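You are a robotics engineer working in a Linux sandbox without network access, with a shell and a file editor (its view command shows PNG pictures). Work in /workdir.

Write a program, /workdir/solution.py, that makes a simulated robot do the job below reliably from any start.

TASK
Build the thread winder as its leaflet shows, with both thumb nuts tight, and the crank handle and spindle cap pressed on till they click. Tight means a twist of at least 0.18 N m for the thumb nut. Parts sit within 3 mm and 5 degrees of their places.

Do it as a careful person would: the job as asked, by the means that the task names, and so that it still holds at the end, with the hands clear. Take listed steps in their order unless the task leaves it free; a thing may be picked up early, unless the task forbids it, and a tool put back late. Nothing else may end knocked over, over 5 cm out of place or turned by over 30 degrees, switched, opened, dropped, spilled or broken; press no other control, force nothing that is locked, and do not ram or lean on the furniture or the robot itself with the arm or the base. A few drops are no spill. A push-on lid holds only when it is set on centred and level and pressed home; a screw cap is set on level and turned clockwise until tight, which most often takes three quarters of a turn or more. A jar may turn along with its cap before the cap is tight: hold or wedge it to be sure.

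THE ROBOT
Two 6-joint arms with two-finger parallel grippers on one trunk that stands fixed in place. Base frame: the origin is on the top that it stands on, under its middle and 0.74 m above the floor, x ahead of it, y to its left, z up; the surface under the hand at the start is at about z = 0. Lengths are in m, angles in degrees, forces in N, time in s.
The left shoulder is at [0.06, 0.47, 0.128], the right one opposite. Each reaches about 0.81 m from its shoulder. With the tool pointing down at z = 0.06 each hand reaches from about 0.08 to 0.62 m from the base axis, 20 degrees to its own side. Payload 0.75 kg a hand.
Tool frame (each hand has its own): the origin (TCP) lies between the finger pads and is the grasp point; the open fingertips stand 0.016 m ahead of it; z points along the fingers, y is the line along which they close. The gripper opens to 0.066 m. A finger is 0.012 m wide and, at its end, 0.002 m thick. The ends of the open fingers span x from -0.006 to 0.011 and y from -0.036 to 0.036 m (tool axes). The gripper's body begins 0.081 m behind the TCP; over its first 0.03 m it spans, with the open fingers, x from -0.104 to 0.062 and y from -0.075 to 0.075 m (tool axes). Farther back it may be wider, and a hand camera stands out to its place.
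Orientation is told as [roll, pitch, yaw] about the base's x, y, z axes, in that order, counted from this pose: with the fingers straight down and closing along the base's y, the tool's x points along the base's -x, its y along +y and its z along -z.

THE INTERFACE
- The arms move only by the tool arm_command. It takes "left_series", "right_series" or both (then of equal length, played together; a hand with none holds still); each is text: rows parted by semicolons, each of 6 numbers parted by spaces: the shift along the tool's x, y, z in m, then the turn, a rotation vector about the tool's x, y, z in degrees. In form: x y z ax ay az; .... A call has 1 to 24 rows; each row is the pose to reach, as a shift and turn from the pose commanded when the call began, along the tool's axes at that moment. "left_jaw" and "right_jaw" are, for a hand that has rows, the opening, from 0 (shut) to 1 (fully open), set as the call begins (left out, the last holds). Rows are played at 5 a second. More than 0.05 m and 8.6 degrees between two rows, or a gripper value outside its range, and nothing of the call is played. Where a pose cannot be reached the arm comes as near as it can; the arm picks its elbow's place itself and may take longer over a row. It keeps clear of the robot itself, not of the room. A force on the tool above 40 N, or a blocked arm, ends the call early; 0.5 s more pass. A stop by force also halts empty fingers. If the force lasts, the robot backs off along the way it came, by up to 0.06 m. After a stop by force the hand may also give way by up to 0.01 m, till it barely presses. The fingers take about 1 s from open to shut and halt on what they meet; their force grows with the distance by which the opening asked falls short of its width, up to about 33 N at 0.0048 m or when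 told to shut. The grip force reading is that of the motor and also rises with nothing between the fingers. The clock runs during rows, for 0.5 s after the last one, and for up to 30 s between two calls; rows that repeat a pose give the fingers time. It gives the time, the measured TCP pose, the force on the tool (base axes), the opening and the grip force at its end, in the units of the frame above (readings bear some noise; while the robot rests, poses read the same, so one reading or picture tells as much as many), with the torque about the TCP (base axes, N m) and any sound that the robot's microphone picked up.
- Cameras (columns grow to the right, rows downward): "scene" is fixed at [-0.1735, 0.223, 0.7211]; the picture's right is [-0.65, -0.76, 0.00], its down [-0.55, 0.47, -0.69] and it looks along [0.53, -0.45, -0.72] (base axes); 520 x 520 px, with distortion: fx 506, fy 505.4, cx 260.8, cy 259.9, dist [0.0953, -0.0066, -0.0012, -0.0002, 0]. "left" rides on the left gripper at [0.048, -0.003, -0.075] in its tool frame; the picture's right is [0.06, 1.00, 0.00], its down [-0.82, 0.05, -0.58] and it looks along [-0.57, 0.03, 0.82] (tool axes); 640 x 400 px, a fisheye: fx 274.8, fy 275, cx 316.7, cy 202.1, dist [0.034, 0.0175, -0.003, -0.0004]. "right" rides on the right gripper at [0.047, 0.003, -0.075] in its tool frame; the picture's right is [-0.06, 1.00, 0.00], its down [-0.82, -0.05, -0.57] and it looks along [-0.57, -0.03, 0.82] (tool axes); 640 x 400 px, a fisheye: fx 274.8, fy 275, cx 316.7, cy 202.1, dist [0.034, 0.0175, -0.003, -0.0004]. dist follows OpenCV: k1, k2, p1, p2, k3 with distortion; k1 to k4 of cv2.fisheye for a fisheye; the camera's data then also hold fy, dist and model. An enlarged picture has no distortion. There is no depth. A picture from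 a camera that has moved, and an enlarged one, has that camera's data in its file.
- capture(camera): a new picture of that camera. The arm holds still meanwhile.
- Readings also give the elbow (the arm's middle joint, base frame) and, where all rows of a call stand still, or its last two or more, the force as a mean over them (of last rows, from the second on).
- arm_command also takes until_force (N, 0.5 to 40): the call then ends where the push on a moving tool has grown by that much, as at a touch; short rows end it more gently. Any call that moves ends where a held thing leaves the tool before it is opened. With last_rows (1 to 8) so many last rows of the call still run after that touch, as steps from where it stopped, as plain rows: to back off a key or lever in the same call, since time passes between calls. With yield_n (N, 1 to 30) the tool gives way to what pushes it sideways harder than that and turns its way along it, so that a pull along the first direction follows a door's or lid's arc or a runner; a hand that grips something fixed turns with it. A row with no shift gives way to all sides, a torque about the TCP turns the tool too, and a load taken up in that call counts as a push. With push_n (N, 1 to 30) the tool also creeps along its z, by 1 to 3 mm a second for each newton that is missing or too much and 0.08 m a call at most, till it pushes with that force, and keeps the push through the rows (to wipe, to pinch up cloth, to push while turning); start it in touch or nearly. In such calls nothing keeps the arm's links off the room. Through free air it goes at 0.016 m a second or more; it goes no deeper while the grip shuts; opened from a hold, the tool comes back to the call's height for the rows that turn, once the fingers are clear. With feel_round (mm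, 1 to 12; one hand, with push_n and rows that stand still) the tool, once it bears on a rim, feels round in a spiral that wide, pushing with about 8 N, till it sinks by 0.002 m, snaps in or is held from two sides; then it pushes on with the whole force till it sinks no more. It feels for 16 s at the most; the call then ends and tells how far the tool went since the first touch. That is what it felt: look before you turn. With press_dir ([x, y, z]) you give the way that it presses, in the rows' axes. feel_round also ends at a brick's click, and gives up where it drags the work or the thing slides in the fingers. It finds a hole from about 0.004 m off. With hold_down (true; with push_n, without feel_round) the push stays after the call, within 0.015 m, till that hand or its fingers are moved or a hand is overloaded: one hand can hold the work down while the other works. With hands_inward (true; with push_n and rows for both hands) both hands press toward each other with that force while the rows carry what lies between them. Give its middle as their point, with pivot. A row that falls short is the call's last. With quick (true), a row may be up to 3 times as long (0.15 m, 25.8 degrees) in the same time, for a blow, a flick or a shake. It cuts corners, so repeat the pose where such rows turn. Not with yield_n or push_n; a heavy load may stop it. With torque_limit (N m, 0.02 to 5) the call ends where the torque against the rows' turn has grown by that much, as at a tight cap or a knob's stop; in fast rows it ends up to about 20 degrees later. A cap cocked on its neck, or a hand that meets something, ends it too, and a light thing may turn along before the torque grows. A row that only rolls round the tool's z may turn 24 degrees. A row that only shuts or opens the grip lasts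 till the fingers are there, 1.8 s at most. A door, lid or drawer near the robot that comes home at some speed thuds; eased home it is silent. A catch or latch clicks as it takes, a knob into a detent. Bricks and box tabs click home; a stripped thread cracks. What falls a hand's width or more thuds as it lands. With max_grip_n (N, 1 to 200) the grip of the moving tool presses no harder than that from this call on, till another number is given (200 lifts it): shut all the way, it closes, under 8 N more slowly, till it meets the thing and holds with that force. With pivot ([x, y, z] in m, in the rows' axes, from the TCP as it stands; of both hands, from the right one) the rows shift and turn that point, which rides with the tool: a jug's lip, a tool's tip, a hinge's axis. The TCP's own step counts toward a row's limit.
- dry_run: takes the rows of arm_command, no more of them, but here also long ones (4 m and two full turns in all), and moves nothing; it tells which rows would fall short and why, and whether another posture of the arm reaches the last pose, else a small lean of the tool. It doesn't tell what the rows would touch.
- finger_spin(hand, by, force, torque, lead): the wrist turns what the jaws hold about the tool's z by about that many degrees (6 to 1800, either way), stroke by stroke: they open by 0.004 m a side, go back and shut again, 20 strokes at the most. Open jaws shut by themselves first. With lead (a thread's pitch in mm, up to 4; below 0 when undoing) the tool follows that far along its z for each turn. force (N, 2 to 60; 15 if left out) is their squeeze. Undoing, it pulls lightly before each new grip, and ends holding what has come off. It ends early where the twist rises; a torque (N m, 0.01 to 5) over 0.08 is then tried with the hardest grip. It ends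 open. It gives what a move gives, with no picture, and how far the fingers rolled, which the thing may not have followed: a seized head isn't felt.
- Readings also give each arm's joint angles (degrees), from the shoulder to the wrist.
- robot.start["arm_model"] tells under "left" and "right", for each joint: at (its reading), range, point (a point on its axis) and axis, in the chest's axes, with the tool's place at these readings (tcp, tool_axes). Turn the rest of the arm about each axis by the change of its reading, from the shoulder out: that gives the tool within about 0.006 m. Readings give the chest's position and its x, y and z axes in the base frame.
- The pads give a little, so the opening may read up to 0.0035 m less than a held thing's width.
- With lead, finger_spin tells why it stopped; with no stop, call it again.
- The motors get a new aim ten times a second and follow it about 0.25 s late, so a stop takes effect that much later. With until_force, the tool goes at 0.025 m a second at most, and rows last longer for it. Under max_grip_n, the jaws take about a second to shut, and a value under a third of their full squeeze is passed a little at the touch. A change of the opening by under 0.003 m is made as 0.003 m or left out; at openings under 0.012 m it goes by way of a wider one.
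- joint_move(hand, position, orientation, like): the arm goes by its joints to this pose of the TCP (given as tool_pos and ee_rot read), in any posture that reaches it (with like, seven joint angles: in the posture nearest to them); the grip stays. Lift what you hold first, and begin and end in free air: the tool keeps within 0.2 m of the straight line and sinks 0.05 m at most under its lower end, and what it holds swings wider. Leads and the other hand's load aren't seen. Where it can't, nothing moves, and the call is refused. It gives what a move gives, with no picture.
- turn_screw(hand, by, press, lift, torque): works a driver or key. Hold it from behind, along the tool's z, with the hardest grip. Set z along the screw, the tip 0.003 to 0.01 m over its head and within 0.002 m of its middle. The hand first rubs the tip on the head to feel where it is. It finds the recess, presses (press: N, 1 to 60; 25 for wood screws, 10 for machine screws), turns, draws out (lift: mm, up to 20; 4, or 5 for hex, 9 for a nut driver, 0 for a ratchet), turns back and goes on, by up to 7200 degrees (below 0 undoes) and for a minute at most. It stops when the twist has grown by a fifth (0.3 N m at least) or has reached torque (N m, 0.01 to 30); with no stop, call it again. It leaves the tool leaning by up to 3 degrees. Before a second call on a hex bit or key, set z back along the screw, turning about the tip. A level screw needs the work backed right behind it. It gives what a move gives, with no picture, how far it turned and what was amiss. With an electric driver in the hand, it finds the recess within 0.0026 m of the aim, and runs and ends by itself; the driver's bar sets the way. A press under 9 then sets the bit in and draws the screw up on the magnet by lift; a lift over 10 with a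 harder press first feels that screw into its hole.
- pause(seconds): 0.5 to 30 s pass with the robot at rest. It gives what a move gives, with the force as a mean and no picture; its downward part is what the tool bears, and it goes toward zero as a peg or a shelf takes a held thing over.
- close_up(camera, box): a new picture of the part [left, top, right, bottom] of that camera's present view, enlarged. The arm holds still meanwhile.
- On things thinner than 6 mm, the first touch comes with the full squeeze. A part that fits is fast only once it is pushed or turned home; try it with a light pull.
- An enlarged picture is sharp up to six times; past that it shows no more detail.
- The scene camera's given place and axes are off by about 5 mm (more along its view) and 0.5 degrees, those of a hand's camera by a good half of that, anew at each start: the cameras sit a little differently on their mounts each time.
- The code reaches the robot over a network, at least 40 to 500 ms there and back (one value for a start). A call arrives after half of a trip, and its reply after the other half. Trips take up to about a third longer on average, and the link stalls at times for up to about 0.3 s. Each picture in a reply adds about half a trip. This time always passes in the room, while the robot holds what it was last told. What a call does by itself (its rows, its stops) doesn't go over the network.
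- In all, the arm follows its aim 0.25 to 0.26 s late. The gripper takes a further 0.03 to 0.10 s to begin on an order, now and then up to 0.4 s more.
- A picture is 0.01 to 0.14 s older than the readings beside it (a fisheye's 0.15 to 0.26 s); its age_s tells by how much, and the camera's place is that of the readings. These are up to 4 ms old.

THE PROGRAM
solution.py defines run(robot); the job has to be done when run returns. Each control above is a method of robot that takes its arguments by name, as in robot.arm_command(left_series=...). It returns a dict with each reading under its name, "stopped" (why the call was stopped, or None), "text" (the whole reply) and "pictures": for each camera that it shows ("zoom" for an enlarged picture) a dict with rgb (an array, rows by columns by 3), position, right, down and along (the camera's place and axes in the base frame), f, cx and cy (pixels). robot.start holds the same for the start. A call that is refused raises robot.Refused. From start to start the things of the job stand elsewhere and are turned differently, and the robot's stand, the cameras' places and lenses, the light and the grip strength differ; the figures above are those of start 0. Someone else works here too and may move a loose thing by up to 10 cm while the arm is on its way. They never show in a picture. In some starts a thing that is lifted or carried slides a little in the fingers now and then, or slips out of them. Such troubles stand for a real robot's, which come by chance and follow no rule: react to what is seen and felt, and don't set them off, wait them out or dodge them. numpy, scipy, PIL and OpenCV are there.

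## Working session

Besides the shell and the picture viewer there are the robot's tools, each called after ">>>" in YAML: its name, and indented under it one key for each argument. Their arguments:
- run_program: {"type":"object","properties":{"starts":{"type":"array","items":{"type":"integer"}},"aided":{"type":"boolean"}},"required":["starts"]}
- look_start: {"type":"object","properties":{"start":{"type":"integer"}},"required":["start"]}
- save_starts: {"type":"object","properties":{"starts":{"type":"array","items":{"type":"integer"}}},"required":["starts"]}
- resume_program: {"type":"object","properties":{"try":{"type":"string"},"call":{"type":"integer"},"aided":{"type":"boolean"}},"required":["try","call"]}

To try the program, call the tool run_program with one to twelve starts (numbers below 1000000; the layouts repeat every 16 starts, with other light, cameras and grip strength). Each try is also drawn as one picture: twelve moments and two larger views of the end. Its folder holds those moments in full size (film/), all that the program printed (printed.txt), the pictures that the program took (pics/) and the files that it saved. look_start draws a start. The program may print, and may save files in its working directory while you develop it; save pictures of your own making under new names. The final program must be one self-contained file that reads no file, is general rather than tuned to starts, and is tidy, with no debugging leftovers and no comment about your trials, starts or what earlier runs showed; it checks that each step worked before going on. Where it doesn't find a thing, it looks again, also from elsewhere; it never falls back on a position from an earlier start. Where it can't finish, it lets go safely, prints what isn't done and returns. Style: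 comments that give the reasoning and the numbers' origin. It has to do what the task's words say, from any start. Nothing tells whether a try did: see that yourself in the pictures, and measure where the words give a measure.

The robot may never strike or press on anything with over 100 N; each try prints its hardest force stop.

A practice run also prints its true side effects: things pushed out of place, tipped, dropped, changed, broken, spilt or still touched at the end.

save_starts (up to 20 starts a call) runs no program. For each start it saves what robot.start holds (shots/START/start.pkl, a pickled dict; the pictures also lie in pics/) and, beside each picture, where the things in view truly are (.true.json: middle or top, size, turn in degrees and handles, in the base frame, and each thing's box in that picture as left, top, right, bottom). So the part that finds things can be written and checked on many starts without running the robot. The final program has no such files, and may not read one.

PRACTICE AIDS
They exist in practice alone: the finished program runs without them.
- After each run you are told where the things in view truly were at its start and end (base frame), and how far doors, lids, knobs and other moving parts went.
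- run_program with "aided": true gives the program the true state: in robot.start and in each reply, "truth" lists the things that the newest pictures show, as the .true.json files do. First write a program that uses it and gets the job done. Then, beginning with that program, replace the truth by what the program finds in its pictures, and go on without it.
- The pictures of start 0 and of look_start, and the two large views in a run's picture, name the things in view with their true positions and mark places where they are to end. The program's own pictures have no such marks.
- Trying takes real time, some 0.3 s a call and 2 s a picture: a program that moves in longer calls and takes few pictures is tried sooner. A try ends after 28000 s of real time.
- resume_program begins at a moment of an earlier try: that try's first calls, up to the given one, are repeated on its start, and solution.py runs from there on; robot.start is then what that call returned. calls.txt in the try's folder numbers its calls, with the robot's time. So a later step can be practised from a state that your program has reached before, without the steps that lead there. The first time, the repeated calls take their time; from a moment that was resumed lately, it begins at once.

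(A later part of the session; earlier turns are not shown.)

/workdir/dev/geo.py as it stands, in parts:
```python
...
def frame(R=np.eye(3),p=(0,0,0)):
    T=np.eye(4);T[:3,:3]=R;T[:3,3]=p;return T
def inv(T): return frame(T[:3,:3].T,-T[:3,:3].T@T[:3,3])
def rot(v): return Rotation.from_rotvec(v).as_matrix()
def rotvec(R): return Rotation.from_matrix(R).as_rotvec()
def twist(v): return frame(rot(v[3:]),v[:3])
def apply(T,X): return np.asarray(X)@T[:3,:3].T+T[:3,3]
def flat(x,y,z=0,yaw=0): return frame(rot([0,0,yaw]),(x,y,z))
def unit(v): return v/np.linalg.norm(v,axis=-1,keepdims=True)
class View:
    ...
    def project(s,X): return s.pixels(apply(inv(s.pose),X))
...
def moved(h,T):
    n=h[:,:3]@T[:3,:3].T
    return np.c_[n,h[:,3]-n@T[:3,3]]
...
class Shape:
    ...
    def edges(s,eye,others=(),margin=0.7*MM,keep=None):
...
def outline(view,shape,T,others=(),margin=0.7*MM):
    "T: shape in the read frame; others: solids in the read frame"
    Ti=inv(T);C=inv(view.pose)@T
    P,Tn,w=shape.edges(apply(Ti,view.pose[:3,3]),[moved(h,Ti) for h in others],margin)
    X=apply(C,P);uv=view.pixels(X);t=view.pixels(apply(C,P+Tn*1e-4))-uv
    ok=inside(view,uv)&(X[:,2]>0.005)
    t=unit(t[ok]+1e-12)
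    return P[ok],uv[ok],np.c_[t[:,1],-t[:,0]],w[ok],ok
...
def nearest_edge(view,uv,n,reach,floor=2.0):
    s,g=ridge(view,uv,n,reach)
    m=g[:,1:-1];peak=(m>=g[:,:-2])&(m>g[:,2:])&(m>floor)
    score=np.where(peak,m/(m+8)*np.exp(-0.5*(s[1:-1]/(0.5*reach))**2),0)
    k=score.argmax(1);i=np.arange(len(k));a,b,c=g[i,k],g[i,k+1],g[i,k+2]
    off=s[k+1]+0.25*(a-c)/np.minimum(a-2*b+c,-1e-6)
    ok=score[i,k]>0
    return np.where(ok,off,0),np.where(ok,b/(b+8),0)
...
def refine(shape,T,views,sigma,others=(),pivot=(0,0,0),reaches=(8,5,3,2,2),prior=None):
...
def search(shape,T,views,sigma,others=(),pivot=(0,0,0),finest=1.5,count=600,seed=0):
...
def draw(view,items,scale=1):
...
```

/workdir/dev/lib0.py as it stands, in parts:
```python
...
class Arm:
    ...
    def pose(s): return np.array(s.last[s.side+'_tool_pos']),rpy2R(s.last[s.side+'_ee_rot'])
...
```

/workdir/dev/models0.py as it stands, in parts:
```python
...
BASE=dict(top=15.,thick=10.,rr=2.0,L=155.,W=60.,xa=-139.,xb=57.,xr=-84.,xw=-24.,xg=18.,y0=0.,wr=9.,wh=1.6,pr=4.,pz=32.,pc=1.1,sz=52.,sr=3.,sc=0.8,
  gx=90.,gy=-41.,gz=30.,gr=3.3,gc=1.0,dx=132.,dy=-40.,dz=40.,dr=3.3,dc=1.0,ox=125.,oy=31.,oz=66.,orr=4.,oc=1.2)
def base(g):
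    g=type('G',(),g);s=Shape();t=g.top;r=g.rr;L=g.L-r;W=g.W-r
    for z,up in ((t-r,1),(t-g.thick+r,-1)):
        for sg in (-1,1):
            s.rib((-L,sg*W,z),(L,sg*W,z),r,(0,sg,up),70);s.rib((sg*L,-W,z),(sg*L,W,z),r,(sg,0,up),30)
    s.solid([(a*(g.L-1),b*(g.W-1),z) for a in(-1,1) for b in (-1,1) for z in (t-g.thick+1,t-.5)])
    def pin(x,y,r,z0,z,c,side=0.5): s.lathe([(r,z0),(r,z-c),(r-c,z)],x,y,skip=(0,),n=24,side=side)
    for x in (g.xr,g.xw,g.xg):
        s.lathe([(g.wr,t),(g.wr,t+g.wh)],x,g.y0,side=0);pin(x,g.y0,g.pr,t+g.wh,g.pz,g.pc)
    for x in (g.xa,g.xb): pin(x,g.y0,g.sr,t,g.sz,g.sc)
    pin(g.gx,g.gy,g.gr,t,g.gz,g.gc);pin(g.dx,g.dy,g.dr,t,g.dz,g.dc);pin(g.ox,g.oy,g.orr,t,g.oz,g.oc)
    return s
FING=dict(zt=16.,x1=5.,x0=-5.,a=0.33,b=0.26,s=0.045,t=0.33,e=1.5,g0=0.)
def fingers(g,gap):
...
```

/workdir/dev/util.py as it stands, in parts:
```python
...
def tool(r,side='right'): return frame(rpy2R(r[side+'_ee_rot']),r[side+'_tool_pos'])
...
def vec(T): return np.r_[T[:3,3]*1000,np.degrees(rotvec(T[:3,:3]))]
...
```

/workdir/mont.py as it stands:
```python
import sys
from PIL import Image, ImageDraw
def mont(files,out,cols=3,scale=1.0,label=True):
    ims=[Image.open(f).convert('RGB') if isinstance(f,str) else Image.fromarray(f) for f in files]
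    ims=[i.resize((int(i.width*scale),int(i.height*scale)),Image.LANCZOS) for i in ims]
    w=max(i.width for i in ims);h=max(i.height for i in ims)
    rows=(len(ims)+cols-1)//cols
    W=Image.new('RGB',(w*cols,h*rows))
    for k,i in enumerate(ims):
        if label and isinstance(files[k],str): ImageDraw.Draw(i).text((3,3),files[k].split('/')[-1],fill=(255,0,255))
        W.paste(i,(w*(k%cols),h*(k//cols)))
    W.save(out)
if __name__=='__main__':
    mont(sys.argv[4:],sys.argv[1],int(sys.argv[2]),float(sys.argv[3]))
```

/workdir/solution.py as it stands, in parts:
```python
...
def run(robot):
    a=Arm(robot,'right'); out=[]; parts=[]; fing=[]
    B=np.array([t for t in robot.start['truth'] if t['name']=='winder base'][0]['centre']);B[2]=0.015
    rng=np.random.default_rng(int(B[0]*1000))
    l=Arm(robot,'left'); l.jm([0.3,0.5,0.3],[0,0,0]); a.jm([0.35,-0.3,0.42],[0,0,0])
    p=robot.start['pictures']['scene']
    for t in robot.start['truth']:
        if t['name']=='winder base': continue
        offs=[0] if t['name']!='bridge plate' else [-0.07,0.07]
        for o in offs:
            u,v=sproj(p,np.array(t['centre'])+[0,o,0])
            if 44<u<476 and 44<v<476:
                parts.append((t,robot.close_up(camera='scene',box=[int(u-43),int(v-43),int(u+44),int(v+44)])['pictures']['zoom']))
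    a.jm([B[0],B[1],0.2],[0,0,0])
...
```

View /workdir/pics/all1.png

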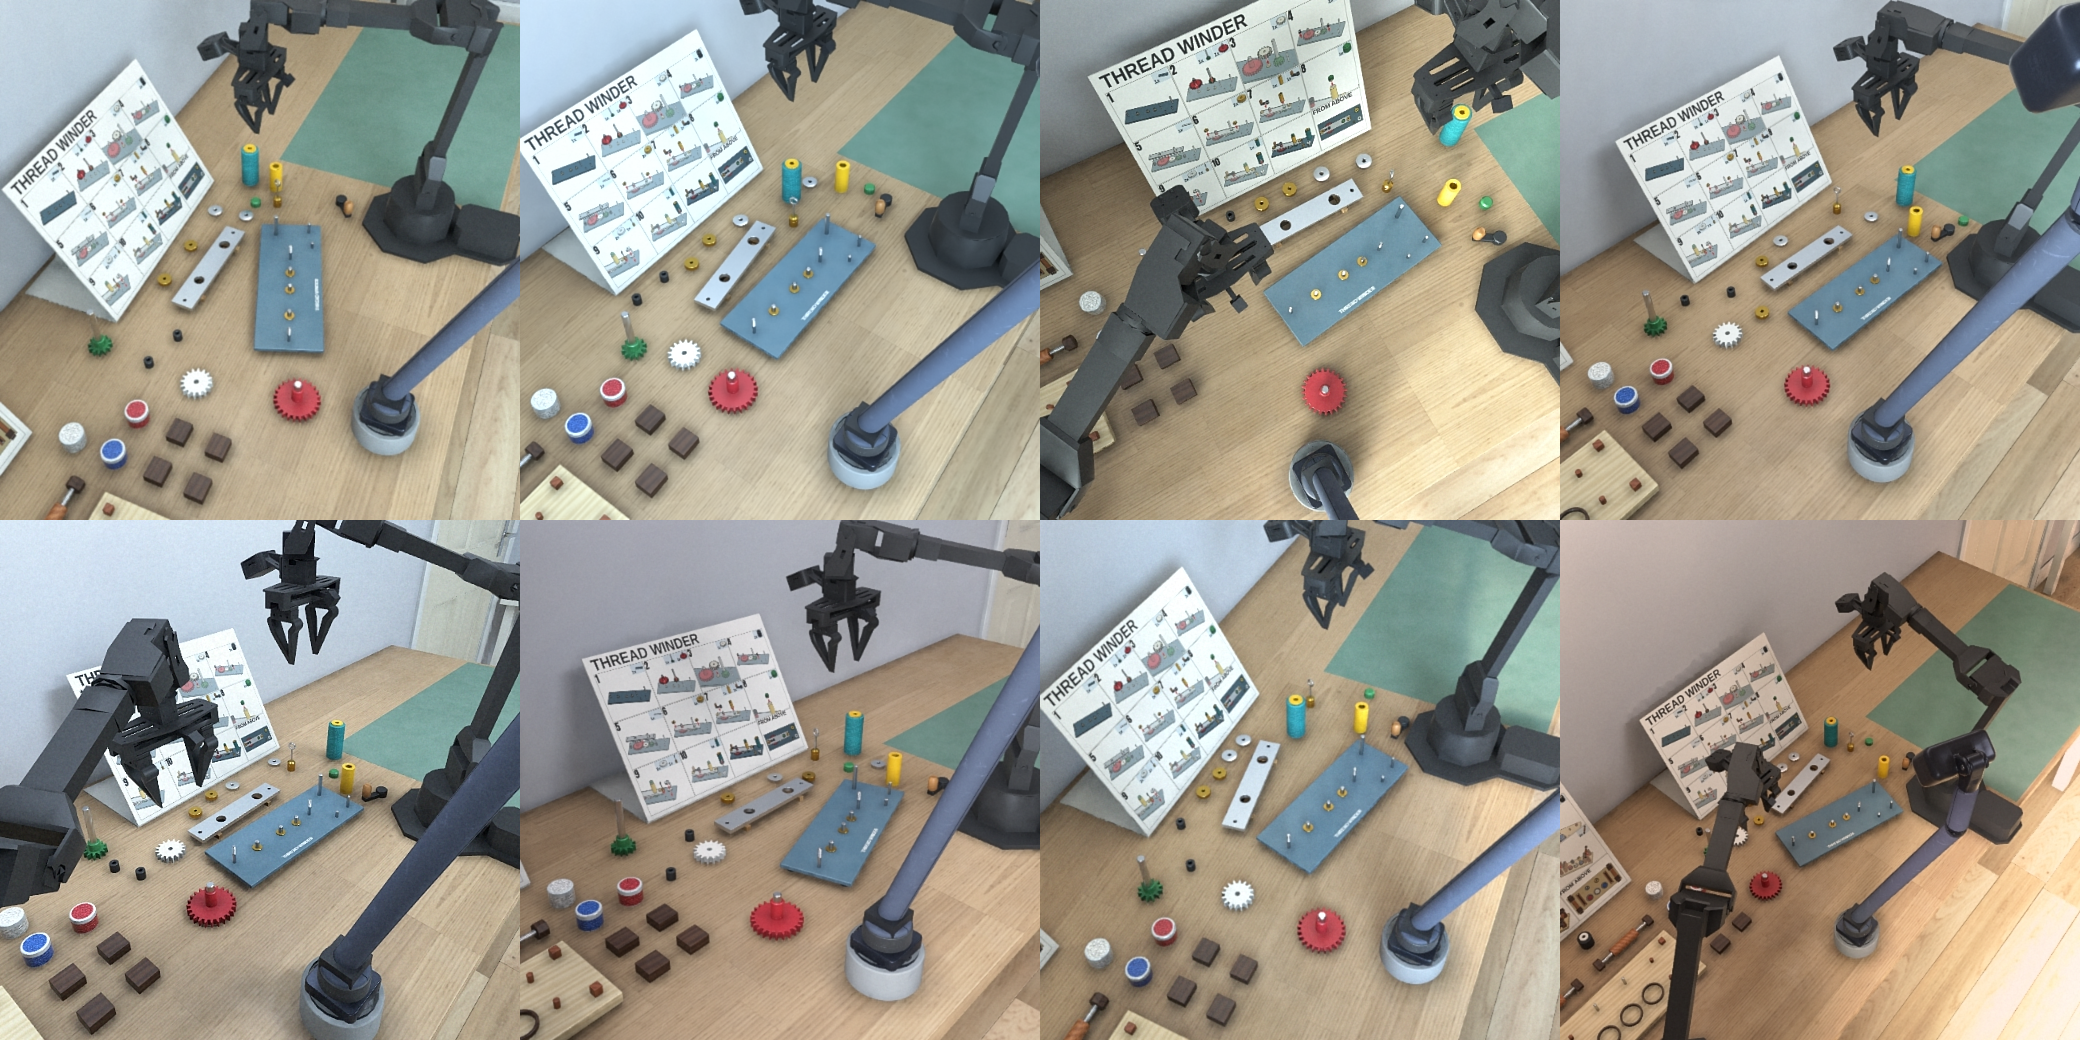

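```bash
cd /workdir; sed -i 's/a.jm(\[0.35,-0.3,0.42\],\[0,0,0\])/a.jm([0.35,-0.33,0.32],[0,0,0])/' solution.py
```

```text
(no output)
```

>>> run_program:
  starts: [5,3,6,2]
  aided: true

```text
start 5: the program ran to its end; ended at 298 s after 210 calls; force stops 0; side effects: none; picture: runs/010_start5/film.png
truly, at the start (base frame, m): winder base middle [0.238, -0.233, 0.033], turned -95.0 degrees; large red gear middle [0.231, 0.021, 0.026], turned -97.0 degrees; white gear middle [0.389, -0.024, 0.006], turned -114.0 degrees; green spindle gear middle [0.373, 0.077, 0.05], turned -86.0 degrees; bridge plate middle [0.371, -0.196, 0.014], turned -92.0 degrees; spacer sleeve middle [0.461, -0.011, 0.009], turned -93.0 degrees; spacer sleeve middle [0.323, 0.022, 0.009], turned -103.0 degrees; empty yellow core middle [0.255, -0.452, 0.031], turned -92.0 degrees; thread guide middle [0.353, -0.374, 0.036], turned -102.0 degrees; tension disc middle [0.44, -0.289, 0.005], turned -81.0 degrees; tension disc middle [0.383, -0.458, 0.005], turned -112.0 degrees; teal thread spool middle [0.41, -0.403, 0.046], turned -94.0 degrees; thumb nut middle [0.459, -0.131, 0.007], turned 92.0 degrees; thumb nut middle [0.448, -0.219, 0.007], turned 93.0 degrees; crank handle middle [0.186, -0.486, 0.019], turned -117.0 degrees; spindle cap middle [0.299, -0.507, 0.008], turned 79.0 degrees
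truly, at the end (base frame, m): winder base middle [0.238, -0.233, 0.033], turned -95.0 degrees; large red gear middle [0.231, 0.021, 0.026], turned -97.0 degrees; white gear middle [0.389, -0.024, 0.006], turned -114.0 degrees; green spindle gear middle [0.373, 0.077, 0.05], turned -86.0 degrees; bridge plate middle [0.371, -0.196, 0.014], turned -92.0 degrees; spacer sleeve middle [0.461, -0.011, 0.009], turned -93.0 degrees; spacer sleeve middle [0.323, 0.022, 0.009], turned -103.0 degrees; empty yellow core middle [0.255, -0.452, 0.031], turned -92.0 degrees; thread guide middle [0.353, -0.374, 0.036], turned -102.0 degrees; tension disc middle [0.44, -0.289, 0.005], turned -81.0 degrees; tension disc middle [0.383, -0.458, 0.005], turned -112.0 degrees; teal thread spool middle [0.41, -0.403, 0.046], turned -94.0 degrees; thumb nut middle [0.459, -0.131, 0.007], turned 92.0 degrees; thumb nut middle [0.448, -0.219, 0.007], turned 93.0 degrees; crank handle middle [0.186, -0.486, 0.019], turned -117.0 degrees; spindle cap middle [0.299, -0.507, 0.008], turned 79.0 degrees

start 3: the program ran to its end; ended at 325 s after 214 calls; force stops 0; side effects: none; picture: runs/010_start3/film.png
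truly, at the start (base frame, m): winder base middle [0.243, -0.222, 0.033], turned -79.0 degrees; large red gear middle [0.212, -0.001, 0.026], turned -92.0 degrees; white gear middle [0.326, 0.007, 0.006], turned -70.0 degrees; green spindle gear middle [0.463, 0.077, 0.05], turned -59.0 degrees; bridge plate middle [0.399, -0.163, 0.014], turned -88.0 degrees; spacer sleeve middle [0.443, 0.008, 0.009], turned -127.0 degrees; spacer sleeve middle [0.478, -0.071, 0.009], turned -88.0 degrees; empty yellow core middle [0.194, -0.469, 0.031], turned -70.0 degrees; thread guide middle [0.409, -0.462, 0.036], turned -76.0 degrees; tension disc middle [0.467, -0.251, 0.005], turned -77.0 degrees; tension disc middle [0.469, -0.402, 0.005], turned -98.0 degrees; teal thread spool middle [0.379, -0.342, 0.046], turned -54.0 degrees; thumb nut middle [0.464, -0.15, 0.007], turned 81.0 degrees; thumb nut middle [0.472, -0.197, 0.007], turned 87.0 degrees; crank handle middle [0.339, -0.505, 0.019], turned -125.0 degrees; spindle cap middle [0.314, -0.43, 0.008], turned 52.0 degrees
truly, at the end (base frame, m): winder base middle [0.243, -0.222, 0.033], turned -79.0 degrees; large red gear middle [0.212, -0.001, 0.026], turned -92.0 degrees; white gear middle [0.326, 0.007, 0.006], turned -70.0 degrees; green spindle gear middle [0.463, 0.077, 0.05], turned -59.0 degrees; bridge plate middle [0.399, -0.163, 0.014], turned -88.0 degrees; spacer sleeve middle [0.443, 0.008, 0.009], turned -127.0 degrees; spacer sleeve middle [0.478, -0.071, 0.009], turned -88.0 degrees; empty yellow core middle [0.194, -0.469, 0.031], turned -70.0 degrees; thread guide middle [0.409, -0.462, 0.036], turned -76.0 degrees; tension disc middle [0.467, -0.251, 0.005], turned -77.0 degrees; tension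 disc middle [0.469, -0.402, 0.005], turned -98.0 degrees; teal thread spool middle [0.379, -0.342, 0.046], turned -54.0 degrees; thumb nut middle [0.464, -0.15, 0.007], turned 81.0 degrees; thumb nut middle [0.472, -0.197, 0.007], turned 87.0 degrees; crank handle middle [0.339, -0.505, 0.019], turned -125.0 degrees; spindle cap middle [0.314, -0.43, 0.008], turned 52.0 degrees

start 6: the program ran to its end; ended at 261 s after 214 calls; force stops 0; side effects: none; picture: runs/010_start6/film.png
truly, at the start (base frame, m): winder base middle [0.231, -0.203, 0.033], turned -85.0 degrees; large red gear middle [0.151, 0.032, 0.026], turned -123.0 degrees; white gear middle [0.28, 0.025, 0.006], turned -119.0 degrees; green spindle gear middle [0.435, 0.04, 0.05], turned -94.0 degrees; bridge plate middle [0.374, -0.184, 0.014], turned -102.0 degrees; spacer sleeve middle [0.346, 0.045, 0.009], turned -96.0 degrees; spacer sleeve middle [0.431, -0.034, 0.009], turned -112.0 degrees; empty yellow core middle [0.317, -0.399, 0.031], turned -97.0 degrees; thread guide middle [0.338, -0.446, 0.036], turned -77.0 degrees; tension disc middle [0.463, -0.259, 0.005], turned -92.0 degrees; tension disc middle [0.374, -0.392, 0.005], turned -104.0 degrees; teal thread spool middle [0.438, -0.442, 0.046], turned -123.0 degrees; thumb nut middle [0.462, -0.142, 0.007], turned 88.0 degrees; thumb nut middle [0.448, -0.211, 0.007], turned 96.0 degrees; crank handle middle [0.191, -0.436, 0.019], turned -101.0 degrees; spindle cap middle [0.264, -0.438, 0.008], turned 64.0 degrees
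truly, at the end (base frame, m): winder base middle [0.231, -0.203, 0.033], turned -85.0 degrees; large red gear middle [0.151, 0.032, 0.026], turned -123.0 degrees; white gear middle [0.28, 0.025, 0.006], turned -119.0 degrees; green spindle gear middle [0.435, 0.04, 0.05], turned -94.0 degrees; bridge plate middle [0.374, -0.184, 0.014], turned -102.0 degrees; spacer sleeve middle [0.346, 0.045, 0.009], turned -96.0 degrees; spacer sleeve middle [0.431, -0.034, 0.009], turned -112.0 degrees; empty yellow core middle [0.317, -0.399, 0.031], turned -97.0 degrees; thread guide middle [0.338, -0.446, 0.036], turned -77.0 degrees; tension disc middle [0.463, -0.259, 0.005], turned -92.0 degrees; tension disc middle [0.374, -0.392, 0.005], turned -104.0 degrees; teal thread spool middle [0.438, -0.442, 0.046], turned -123.0 degrees; thumb nut middle [0.462, -0.142, 0.007], turned 88.0 degrees; thumb nut middle [0.448, -0.211, 0.007], turned 96.0 degrees; crank handle middle [0.191, -0.436, 0.019], turned -101.0 degrees; spindle cap middle [0.264, -0.438, 0.008], turned 64.0 degrees

start 2: the program ran to its end; ended at 291 s after 213 calls; force stops 0; side effects: none; picture: runs/010_start2/film.png
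truly, at the start (base frame, m): winder base middle [0.25, -0.224, 0.033], turned -82.0 degrees; large red gear middle [0.239, 0.011, 0.026], turned -89.0 degrees; white gear middle [0.361, 0.005, 0.006], turned -87.0 degrees; green spindle gear middle [0.431, 0.036, 0.05], turned -97.0 degrees; bridge plate middle [0.38, -0.154, 0.014], turned -91.0 degrees; spacer sleeve middle [0.442, -0.032, 0.009], turned -100.0 degrees; spacer sleeve middle [0.473, -0.086, 0.009], turned -97.0 degrees; empty yellow core middle [0.316, -0.421, 0.031], turned -110.0 degrees; thread guide middle [0.34, -0.495, 0.036], turned -82.0 degrees; tension disc middle [0.395, -0.373, 0.005], turned -95.0 degrees; tension disc middle [0.432, -0.313, 0.005], turned -97.0 degrees; teal thread spool middle [0.464, -0.412, 0.046], turned -82.0 degrees; thumb nut middle [0.468, -0.125, 0.007], turned 88.0 degrees; thumb nut middle [0.457, -0.194, 0.007], turned 104.0 degrees; crank handle middle [0.197, -0.502, 0.019], turned -86.0 degrees; spindle cap middle [0.263, -0.466, 0.008], turned 91.0 degrees
truly, at the end (base frame, m): winder base middle [0.25, -0.224, 0.033], turned -82.0 degrees; large red gear middle [0.239, 0.011, 0.026], turned -89.0 degrees; white gear middle [0.361, 0.005, 0.006], turned -87.0 degrees; green spindle gear middle [0.431, 0.036, 0.05], turned -97.0 degrees; bridge plate middle [0.38, -0.154, 0.014], turned -91.0 degrees; spacer sleeve middle [0.442, -0.032, 0.009], turned -100.0 degrees; spacer sleeve middle [0.473, -0.086, 0.009], turned -97.0 degrees; empty yellow core middle [0.316, -0.421, 0.031], turned -110.0 degrees; thread guide middle [0.34, -0.495, 0.036], turned -82.0 degrees; tension disc middle [0.395, -0.373, 0.005], turned -95.0 degrees; tension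 disc middle [0.432, -0.313, 0.005], turned -97.0 degrees; teal thread spool middle [0.464, -0.412, 0.046], turned -82.0 degrees; thumb nut middle [0.468, -0.125, 0.007], turned 88.0 degrees; crank handle middle [0.197, -0.502, 0.019], turned -86.0 degrees; spindle cap middle [0.263, -0.466, 0.008], turned 91.0 degrees; wooden rest middle [0.38, -0.154, 0.005], turned -91.0 degrees
```

```bash
cd /workdir; python3 - <<'E'
s=open('/workdir/dev/models0.py').read()
a=s.index('BASE=');b=s.index('def base')
s=s[:a]+"""BASE=dict(top=16.,thick=9.,rr=1.5,L=155.,W=59.85,xa=-137.1,xb=58.0,xr=-82.8,xw=-22.27,xg=20.18,y0=0.35,wr=8.8,wh=1.8,pr=4.,pz=32.,pc=1.18,sz=52.25,sr=2.94,sc=0.94,
  gx=90.65,gy=-41.72,gz=30.1,gr=3.0,gc=1.0,dx=132.85,dy=-35.68,dz=42.05,dr=3.0,dc=1.0,ox=125.2,oy=30.9,oz=65.5,orr=4.03,oc=1.0)
"""+s[b:]
open('/workdir/dev/models0.py','w').write(s)
E
cat > /tmp/t.py <<'E'
exec(open('/workdir/dev/util.py').read())
from models0 import *
g={**FING,'x1':11.,'x0':1.,'a':0.31,'b':0.2,'s':0.02,'t':0.1,'e':0.7}
# all openings of one start share one pose
data=[]
for s in (5,3,6,2):
    st,out,parts,fing=pickle.load(open(f'/workdir/runs/010_start{s}/out.pkl','rb'))
    M=inv(tool(st))@View(st['pictures']['right']).pose
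    L=[]
    for r,z in fing:
        v=View(z);v.pose=M;L.append((v,r['right_finger_gap']))
    print([l[1] for l in L]);data.append(L)
from scipy.optimize import least_squares
free=['x1','x0','a','b','s','e','t','g0']
Ts=[search(fingers(g,L[0][1]),np.eye(4),[L[0][0]],[.002,.002,.002,.004,.004,.004])[0] for L in data]
for reach in (10,8,6,4,3,2,2):
    cor=[]
    for T,L in zip(Ts,data):
        for v,gap in L[:4]:
            sh=fingers(g,gap);P,uv,n,w,ok=outline(v,sh,T);d,c=nearest_edge(v,uv,n,reach)
            cor.append((sh.kept,ok,uv+d[:,None]*n,n,np.sqrt(w*c)))
    def res(x):
        gg={**g,**dict(zip(free,x))};R=[];k=0
        for i,L in enumerate(data):
            T=twist(x[len(free)+6*i:][:6]*1e-3);R+=[x[len(free)+6*i:][:6]/[1.5,1.5,1.5,3,3,3]]
            for v,gap in L[:4]:
                kept,ok,uv,n,w=cor[k];k+=1
                P=fingers(gg,gap).edges(np.zeros(3),keep=kept)[0][ok]
                R.append(((v.project(apply(T,P))-uv)*n).sum(1)*w)
        return np.concatenate(R)
    x0=np.r_[[g[k] for k in free],np.concatenate([np.r_[T[:3,3],rotvec(T[:3,:3])]*1e3 for T in Ts])]
    r=least_squares(res,x0,loss='cauchy',f_scale=0.3*reach,max_nfev=6)
    g.update(zip(free,r.x));Ts=[twist(r.x[len(free)+6*i:][:6]*1e-3) for i in range(4)]
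    print(np.median(abs(r.fun)))
print({k:round(float(v),3) for k,v in g.items()});print(np.array([vec(T) for T in Ts]))
mont([draw(v,[(fingers(g,gap),Ts[0])]) for v,gap in data[0][:4]],'/workdir/pics/a.png',2,0.8)
E
time python3 /tmp/t.py
```

```text
[0.0659, 0.0461, 0.0259, 0.0131, 0.0]
[0.0659, 0.046, 0.0261, 0.0129, 0.0]
[0.066, 0.0459, 0.026, 0.013, 0.0]
[0.0659, 0.0461, 0.0259, 0.013, 0.0]
0.7017290283573318
0.7382191661518479
0.617605956808179
0.4318074303220059
0.3391885907216729
0.2881705660947931
0.2881705660947931
{'zt': 16.0, 'x1': 11.204, 'x0': 1.18, 'a': 0.268, 'b': 0.347, 's': 0.102, 't': 0.246, 'e': 1.738, 'g0': -0.111}
[[ 0.875 -0.797  1.35  -0.415  0.16  -0.145]
 [-1.621 -0.431 -1.719 -0.314 -0.072 -0.328]
 [-4.167 -0.739  0.367  0.084 -0.263  0.165]
 [ 0.694 -0.419 -1.241 -0.061  0.052 -0.03 ]]
real	0m18.045s
user	0m19.335s
sys	0m0.400s
```

View /workdir/pics/a.png

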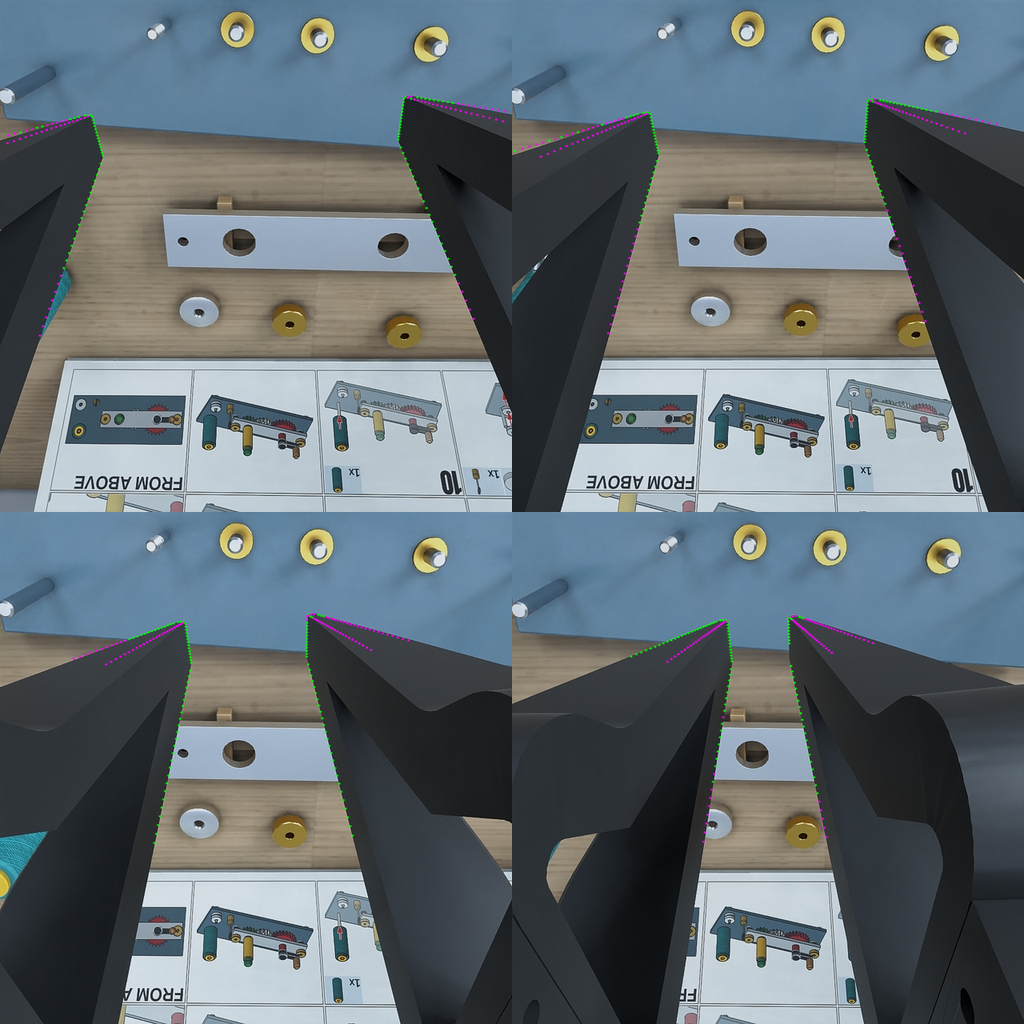

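```bash
cd /workdir; sed -i "s/'a':0.31,'b':0.2,'s':0.02,'t':0.1,'e':0.7/'a':0.24,'b':0.31,'s':0.05,'t':0.3,'e':0.9/; s/for reach in (10,8,6,4,3,2,2)/for reach in (16,14,12,10,8,6,4,3,2,2)/; s/max_nfev=6/max_nfev=12,x_scale=np.r_[1,1,.02,.02,.02,1,.02,1,np.ones(24)]/" /tmp/t.py; time python3 /tmp/t.py
```

```text
[0.0659, 0.0461, 0.0259, 0.0131, 0.0]
[0.0659, 0.046, 0.0261, 0.0129, 0.0]
[0.066, 0.0459, 0.026, 0.013, 0.0]
[0.0659, 0.0461, 0.0259, 0.013, 0.0]
0.3548913740380925
0.30072073447236364
0.2858588291276722
0.2783636269713179
0.2715887416616761
0.2643124839834023
0.25513697220673803
0.24972192911882127
0.23787169151716672
0.2380344562800342
{'zt': 16.0, 'x1': 11.772, 'x0': 1.756, 'a': 0.196, 'b': 0.363, 's': 0.102, 't': 0.452, 'e': 1.64, 'g0': -0.088}
[[ 0.4   -0.757  1.376 -0.269 -0.014 -0.156]
 [-2.126 -0.389 -1.704 -0.186 -0.174 -0.246]
 [-4.716 -0.746  0.401  0.018 -0.262  0.057]
 [ 0.156 -0.42  -1.117 -0.058  0.002 -0.109]]
real	0m37.486s
user	0m41.219s
sys	0m0.504s
```

View /workdir/pics/a.png

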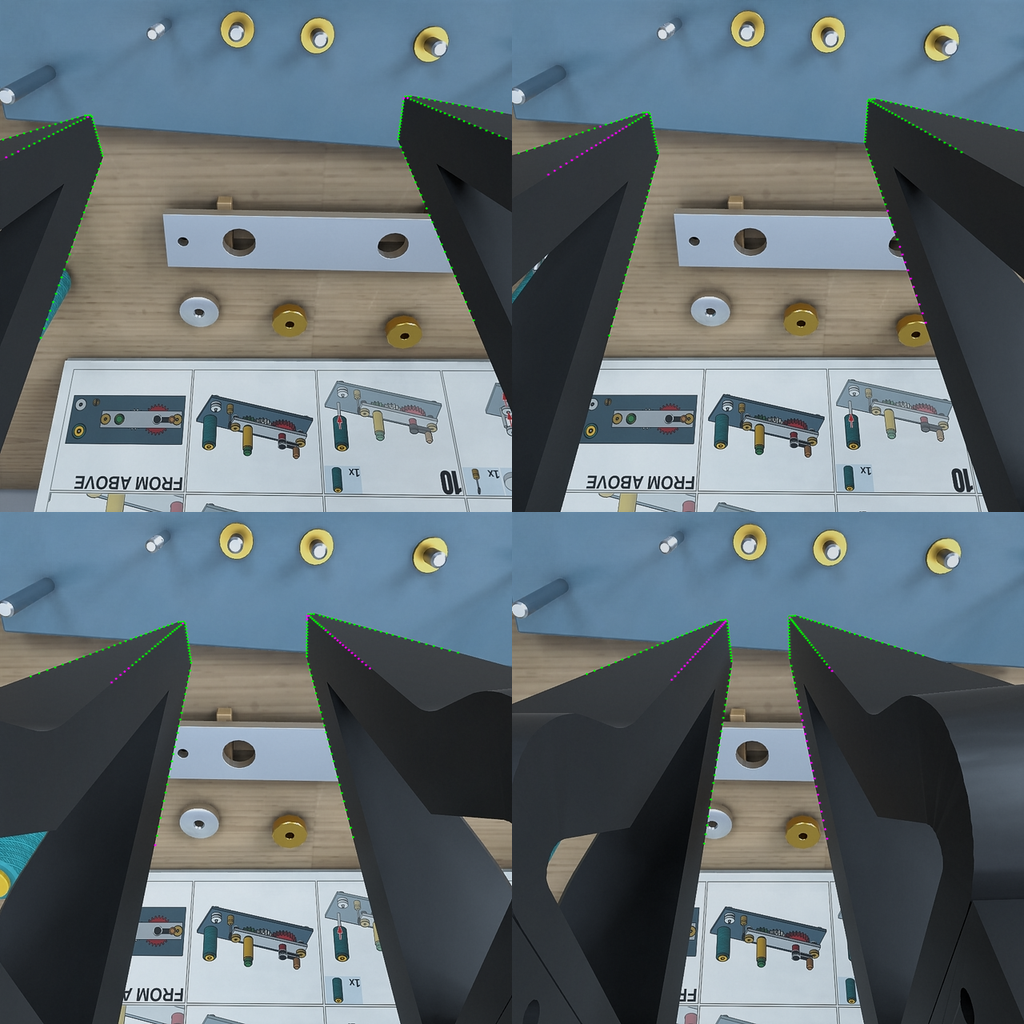

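```bash
cd /workdir; sed -i 's/^FING=.*/FING=dict(zt=16.,x1=10.5,x0=0.5,a=0.196,b=0.363,s=0.102,t=0.452,e=1.64,g0=-0.05)/' dev/models0.py
cat > /tmp/t.py <<'E'
exec(open('/workdir/dev/util.py').read())
from models0 import *
F=fingers(FING,0.066);sh=base(BASE);res={}
for s in (5,3,6,2):
    st,out,parts,fing=pickle.load(open(f'/workdir/runs/010_start{s}/out.pkl','rb'))
    b=[t for t in st['truth'] if t['name']=='winder base'][0];B=flat(*b['centre'][:2],0,np.radians(b['yaw']))
    M=inv(tool(st))@View(st['pictures']['right']).pose
    L=[]
    for o in out:
        fe=View(o['z'][0]['pictures']['right'])
        oth=[moved(h,fe.pose@inv(M)) for h in F.solids]
        piv=apply(inv(B),(fe.pose@inv(M))[:3,3])
        T,sc=search(sh,B,[fe],[.007,.007,.007,.05,.05,.04],oth,piv,count=1500)
        T,q,cov=refine(sh,T,[fe],[.02,.02,.02,.1,.1,.1],oth,piv,reaches=(5,3,2,2,2))
        L.append(dict(T=T,q=q,cov=cov,piv=piv,pose=fe.pose,r={k:v for k,v in o['r'].items() if k!='pictures'},r0=o['r0'],cp=o['cp'],cR=o['cR']))
    res[s]=dict(B=B,M=M,L=L,st={k:v for k,v in st.items() if k!='pictures'})
    print(s,np.round([l['q'] for l in L],2))
pickle.dump(res,open('/workdir/dev/calib.pkl','wb'))
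E
time python3 /tmp/t.py
cat > dev/kin.py <<'E'
from geo import *
# joints: waist, shoulder, elbow, forearm roll, wrist pitch, wrist roll
def joints_of(r,side='right'): return np.radians(np.array(r[side+'_joint angles'])[[0,1,3,4,5,6]])
class Kin:
    def __init__(s,st,side='right'):
        m=st['arm_model'][side];i=[0,1,3,4,5,6]
        s.q0=np.radians(np.array(m['at'])[i]);s.ax=unit(np.array(m['axis'])[i]);s.pt=np.array(m['point'])[i]+[0,0,0.128]
        u,_,vt=np.linalg.svd(np.array(m['tool_axes']).T);s.T0=frame(u@vt,np.array(m['tcp'])+[0,0,0.128])
    def fk(s,q,full=False):
        T=np.eye(4);ax=[];pt=[];Ts=[]
        for a,p,d in zip(s.ax,s.pt,q-s.q0):
            ax.append(T[:3,:3]@a);pt.append(apply(T,p));R=rot(a*d);T=T@frame(R,p-R@p);Ts.append(T)
        T=T@s.T0
        return (T,np.array(ax),np.array(pt)) if full else T
    def jac(s,q):
        T,ax,pt=s.fk(q,True);return T,np.r_[np.cross(ax,T[:3,3]-pt).T,ax.T]
    def ik(s,G,q):
        for _ in range(8):
            T,J=s.jac(q);e=np.r_[G[:3,3]-T[:3,3],rotvec(G[:3,:3]@T[:3,:3].T)];q=q+np.linalg.solve(J.T@J+1e-8*np.eye(6),J.T@e)
        return q
E
cat > /tmp/t2.py <<'E'
exec(open('/workdir/dev/util.py').read())
from kin import *
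res=pickle.load(open('/workdir/dev/calib.pkl','rb'))
for s,d in res.items():
    K=Kin(d['st']);E=[vec(inv(K.fk(joints_of(l['r'])))@tool(l['r'])) for l in d['L']]
    print(s,np.mean(E,0),np.std(E,0))
    print(vec(d['M']), np.std([vec(inv(d['M'])@inv(tool(l['r']))@l['pose']) for l in d['L']],0))
    print(np.linalg.norm(np.diff(K.pt,axis=0),axis=1),np.linalg.norm(K.T0[:3,3]-K.pt[4]))
E
python3 /tmp/t2.py
```

```text
5 [0.84 0.81 0.87 0.81 0.8  0.82 0.8  0.79 0.82 0.75 0.78 0.8  0.83 0.85 0.85 0.79 0.87 0.85 0.83 0.78 0.78 0.82 0.78 0.82 0.81 0.78 0.82 0.82 0.78 0.68 0.79 0.78 0.81 0.81 0.84 0.78 0.82 0.78 0.73
 0.8  0.81 0.79 0.81 0.79 0.8  0.76 0.81 0.81 0.81 0.8  0.83 0.72 0.81 0.75 0.79 0.78 0.8  0.8  0.76 0.8 ]
3 [0.78 0.85 0.87 0.82 0.8  0.8  0.81 0.85 0.85 0.9  0.89 0.88 0.82 0.92 0.81 0.92 0.83 0.83 0.82 0.8  0.86 0.81 0.82 0.74 0.83 0.86 0.8  0.78 0.75 0.87 0.78 0.88 0.78 0.81 0.82 0.83 0.82 0.75 0.77
 0.76 0.85 0.74 0.87 0.82 0.78 0.84 0.82 0.82 0.81 0.81 0.79 0.76 0.77 0.89 0.76 0.81 0.77 0.83 0.87 0.82]
6 [0.7  0.76 0.73 0.67 0.68 0.81 0.75 0.71 0.74 0.73 0.67 0.72 0.73 0.73 0.75 0.73 0.76 0.75 0.71 0.74 0.78 0.69 0.76 0.48 0.67 0.77 0.7  0.69 0.69 0.73 0.69 0.69 0.77 0.65 0.73 0.78 0.76 0.74 0.8
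 0.6  0.71 0.77 0.74 0.75 0.72 0.58 0.73 0.77 0.8  0.74 0.75 0.68 0.64 0.75 0.73 0.8  0.64 0.65 0.77 0.75]
2 [0.76 0.74 0.76 0.75 0.75 0.71 0.73 0.78 0.73 0.79 0.75 0.79 0.73 0.74 0.76 0.74 0.76 0.72 0.76 0.74 0.74 0.77 0.79 0.66 0.66 0.77 0.74 0.75 0.74 0.74 0.74 0.8  0.79 0.76 0.72 0.74 0.68 0.74 0.7
 0.67 0.8  0.66 0.75 0.72 0.77 0.68 0.75 0.68 0.71 0.77 0.77 0.75 0.76 0.72 0.73 0.78 0.78 0.75 0.81 0.71]
5 [ 0.047 -0.069  0.096  0.003  0.024  0.005] [0.196 0.234 0.221 0.05  0.04  0.058]
[ 48.431   1.928 -74.673 -26.942 -28.439  90.266] [0.826 0.549 0.449 0.056 0.054 0.039]
[0.048 0.306 0.2   0.1   0.105] 0.19973129449337676
3 [-0.077  0.01   0.074 -0.002  0.003  0.012] [0.221 0.188 0.215 0.047 0.049 0.05 ]
[ 47.878   2.396 -74.986 -27.015 -28.568  90.218] [0.556 0.36  0.288 0.066 0.07  0.06 ]
[0.048 0.306 0.2   0.1   0.105] 0.19973509956940472
6 [ 0.019 -0.064  0.017  0.004 -0.001  0.003] [0.177 0.206 0.212 0.046 0.049 0.053]
[ 46.736   3.674 -74.997 -26.901 -28.557  90.166] [0.794 0.47  0.359 0.061 0.048 0.038]
[0.048 0.306 0.2   0.1   0.105] 0.19972964226674017
2 [-0.028 -0.058 -0.102  0.005 -0.001  0.01 ] [0.2   0.198 0.251 0.049 0.052 0.048]
[ 47.514   3.608 -74.902 -26.934 -28.515  90.137] [0.746 0.615 0.453 0.044 0.046 0.045]
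[0.048 0.306 0.2   0.1   0.105] 0.1997373024750259
real	1m9.513s
user	1m31.133s
sys	0m4.069s
```

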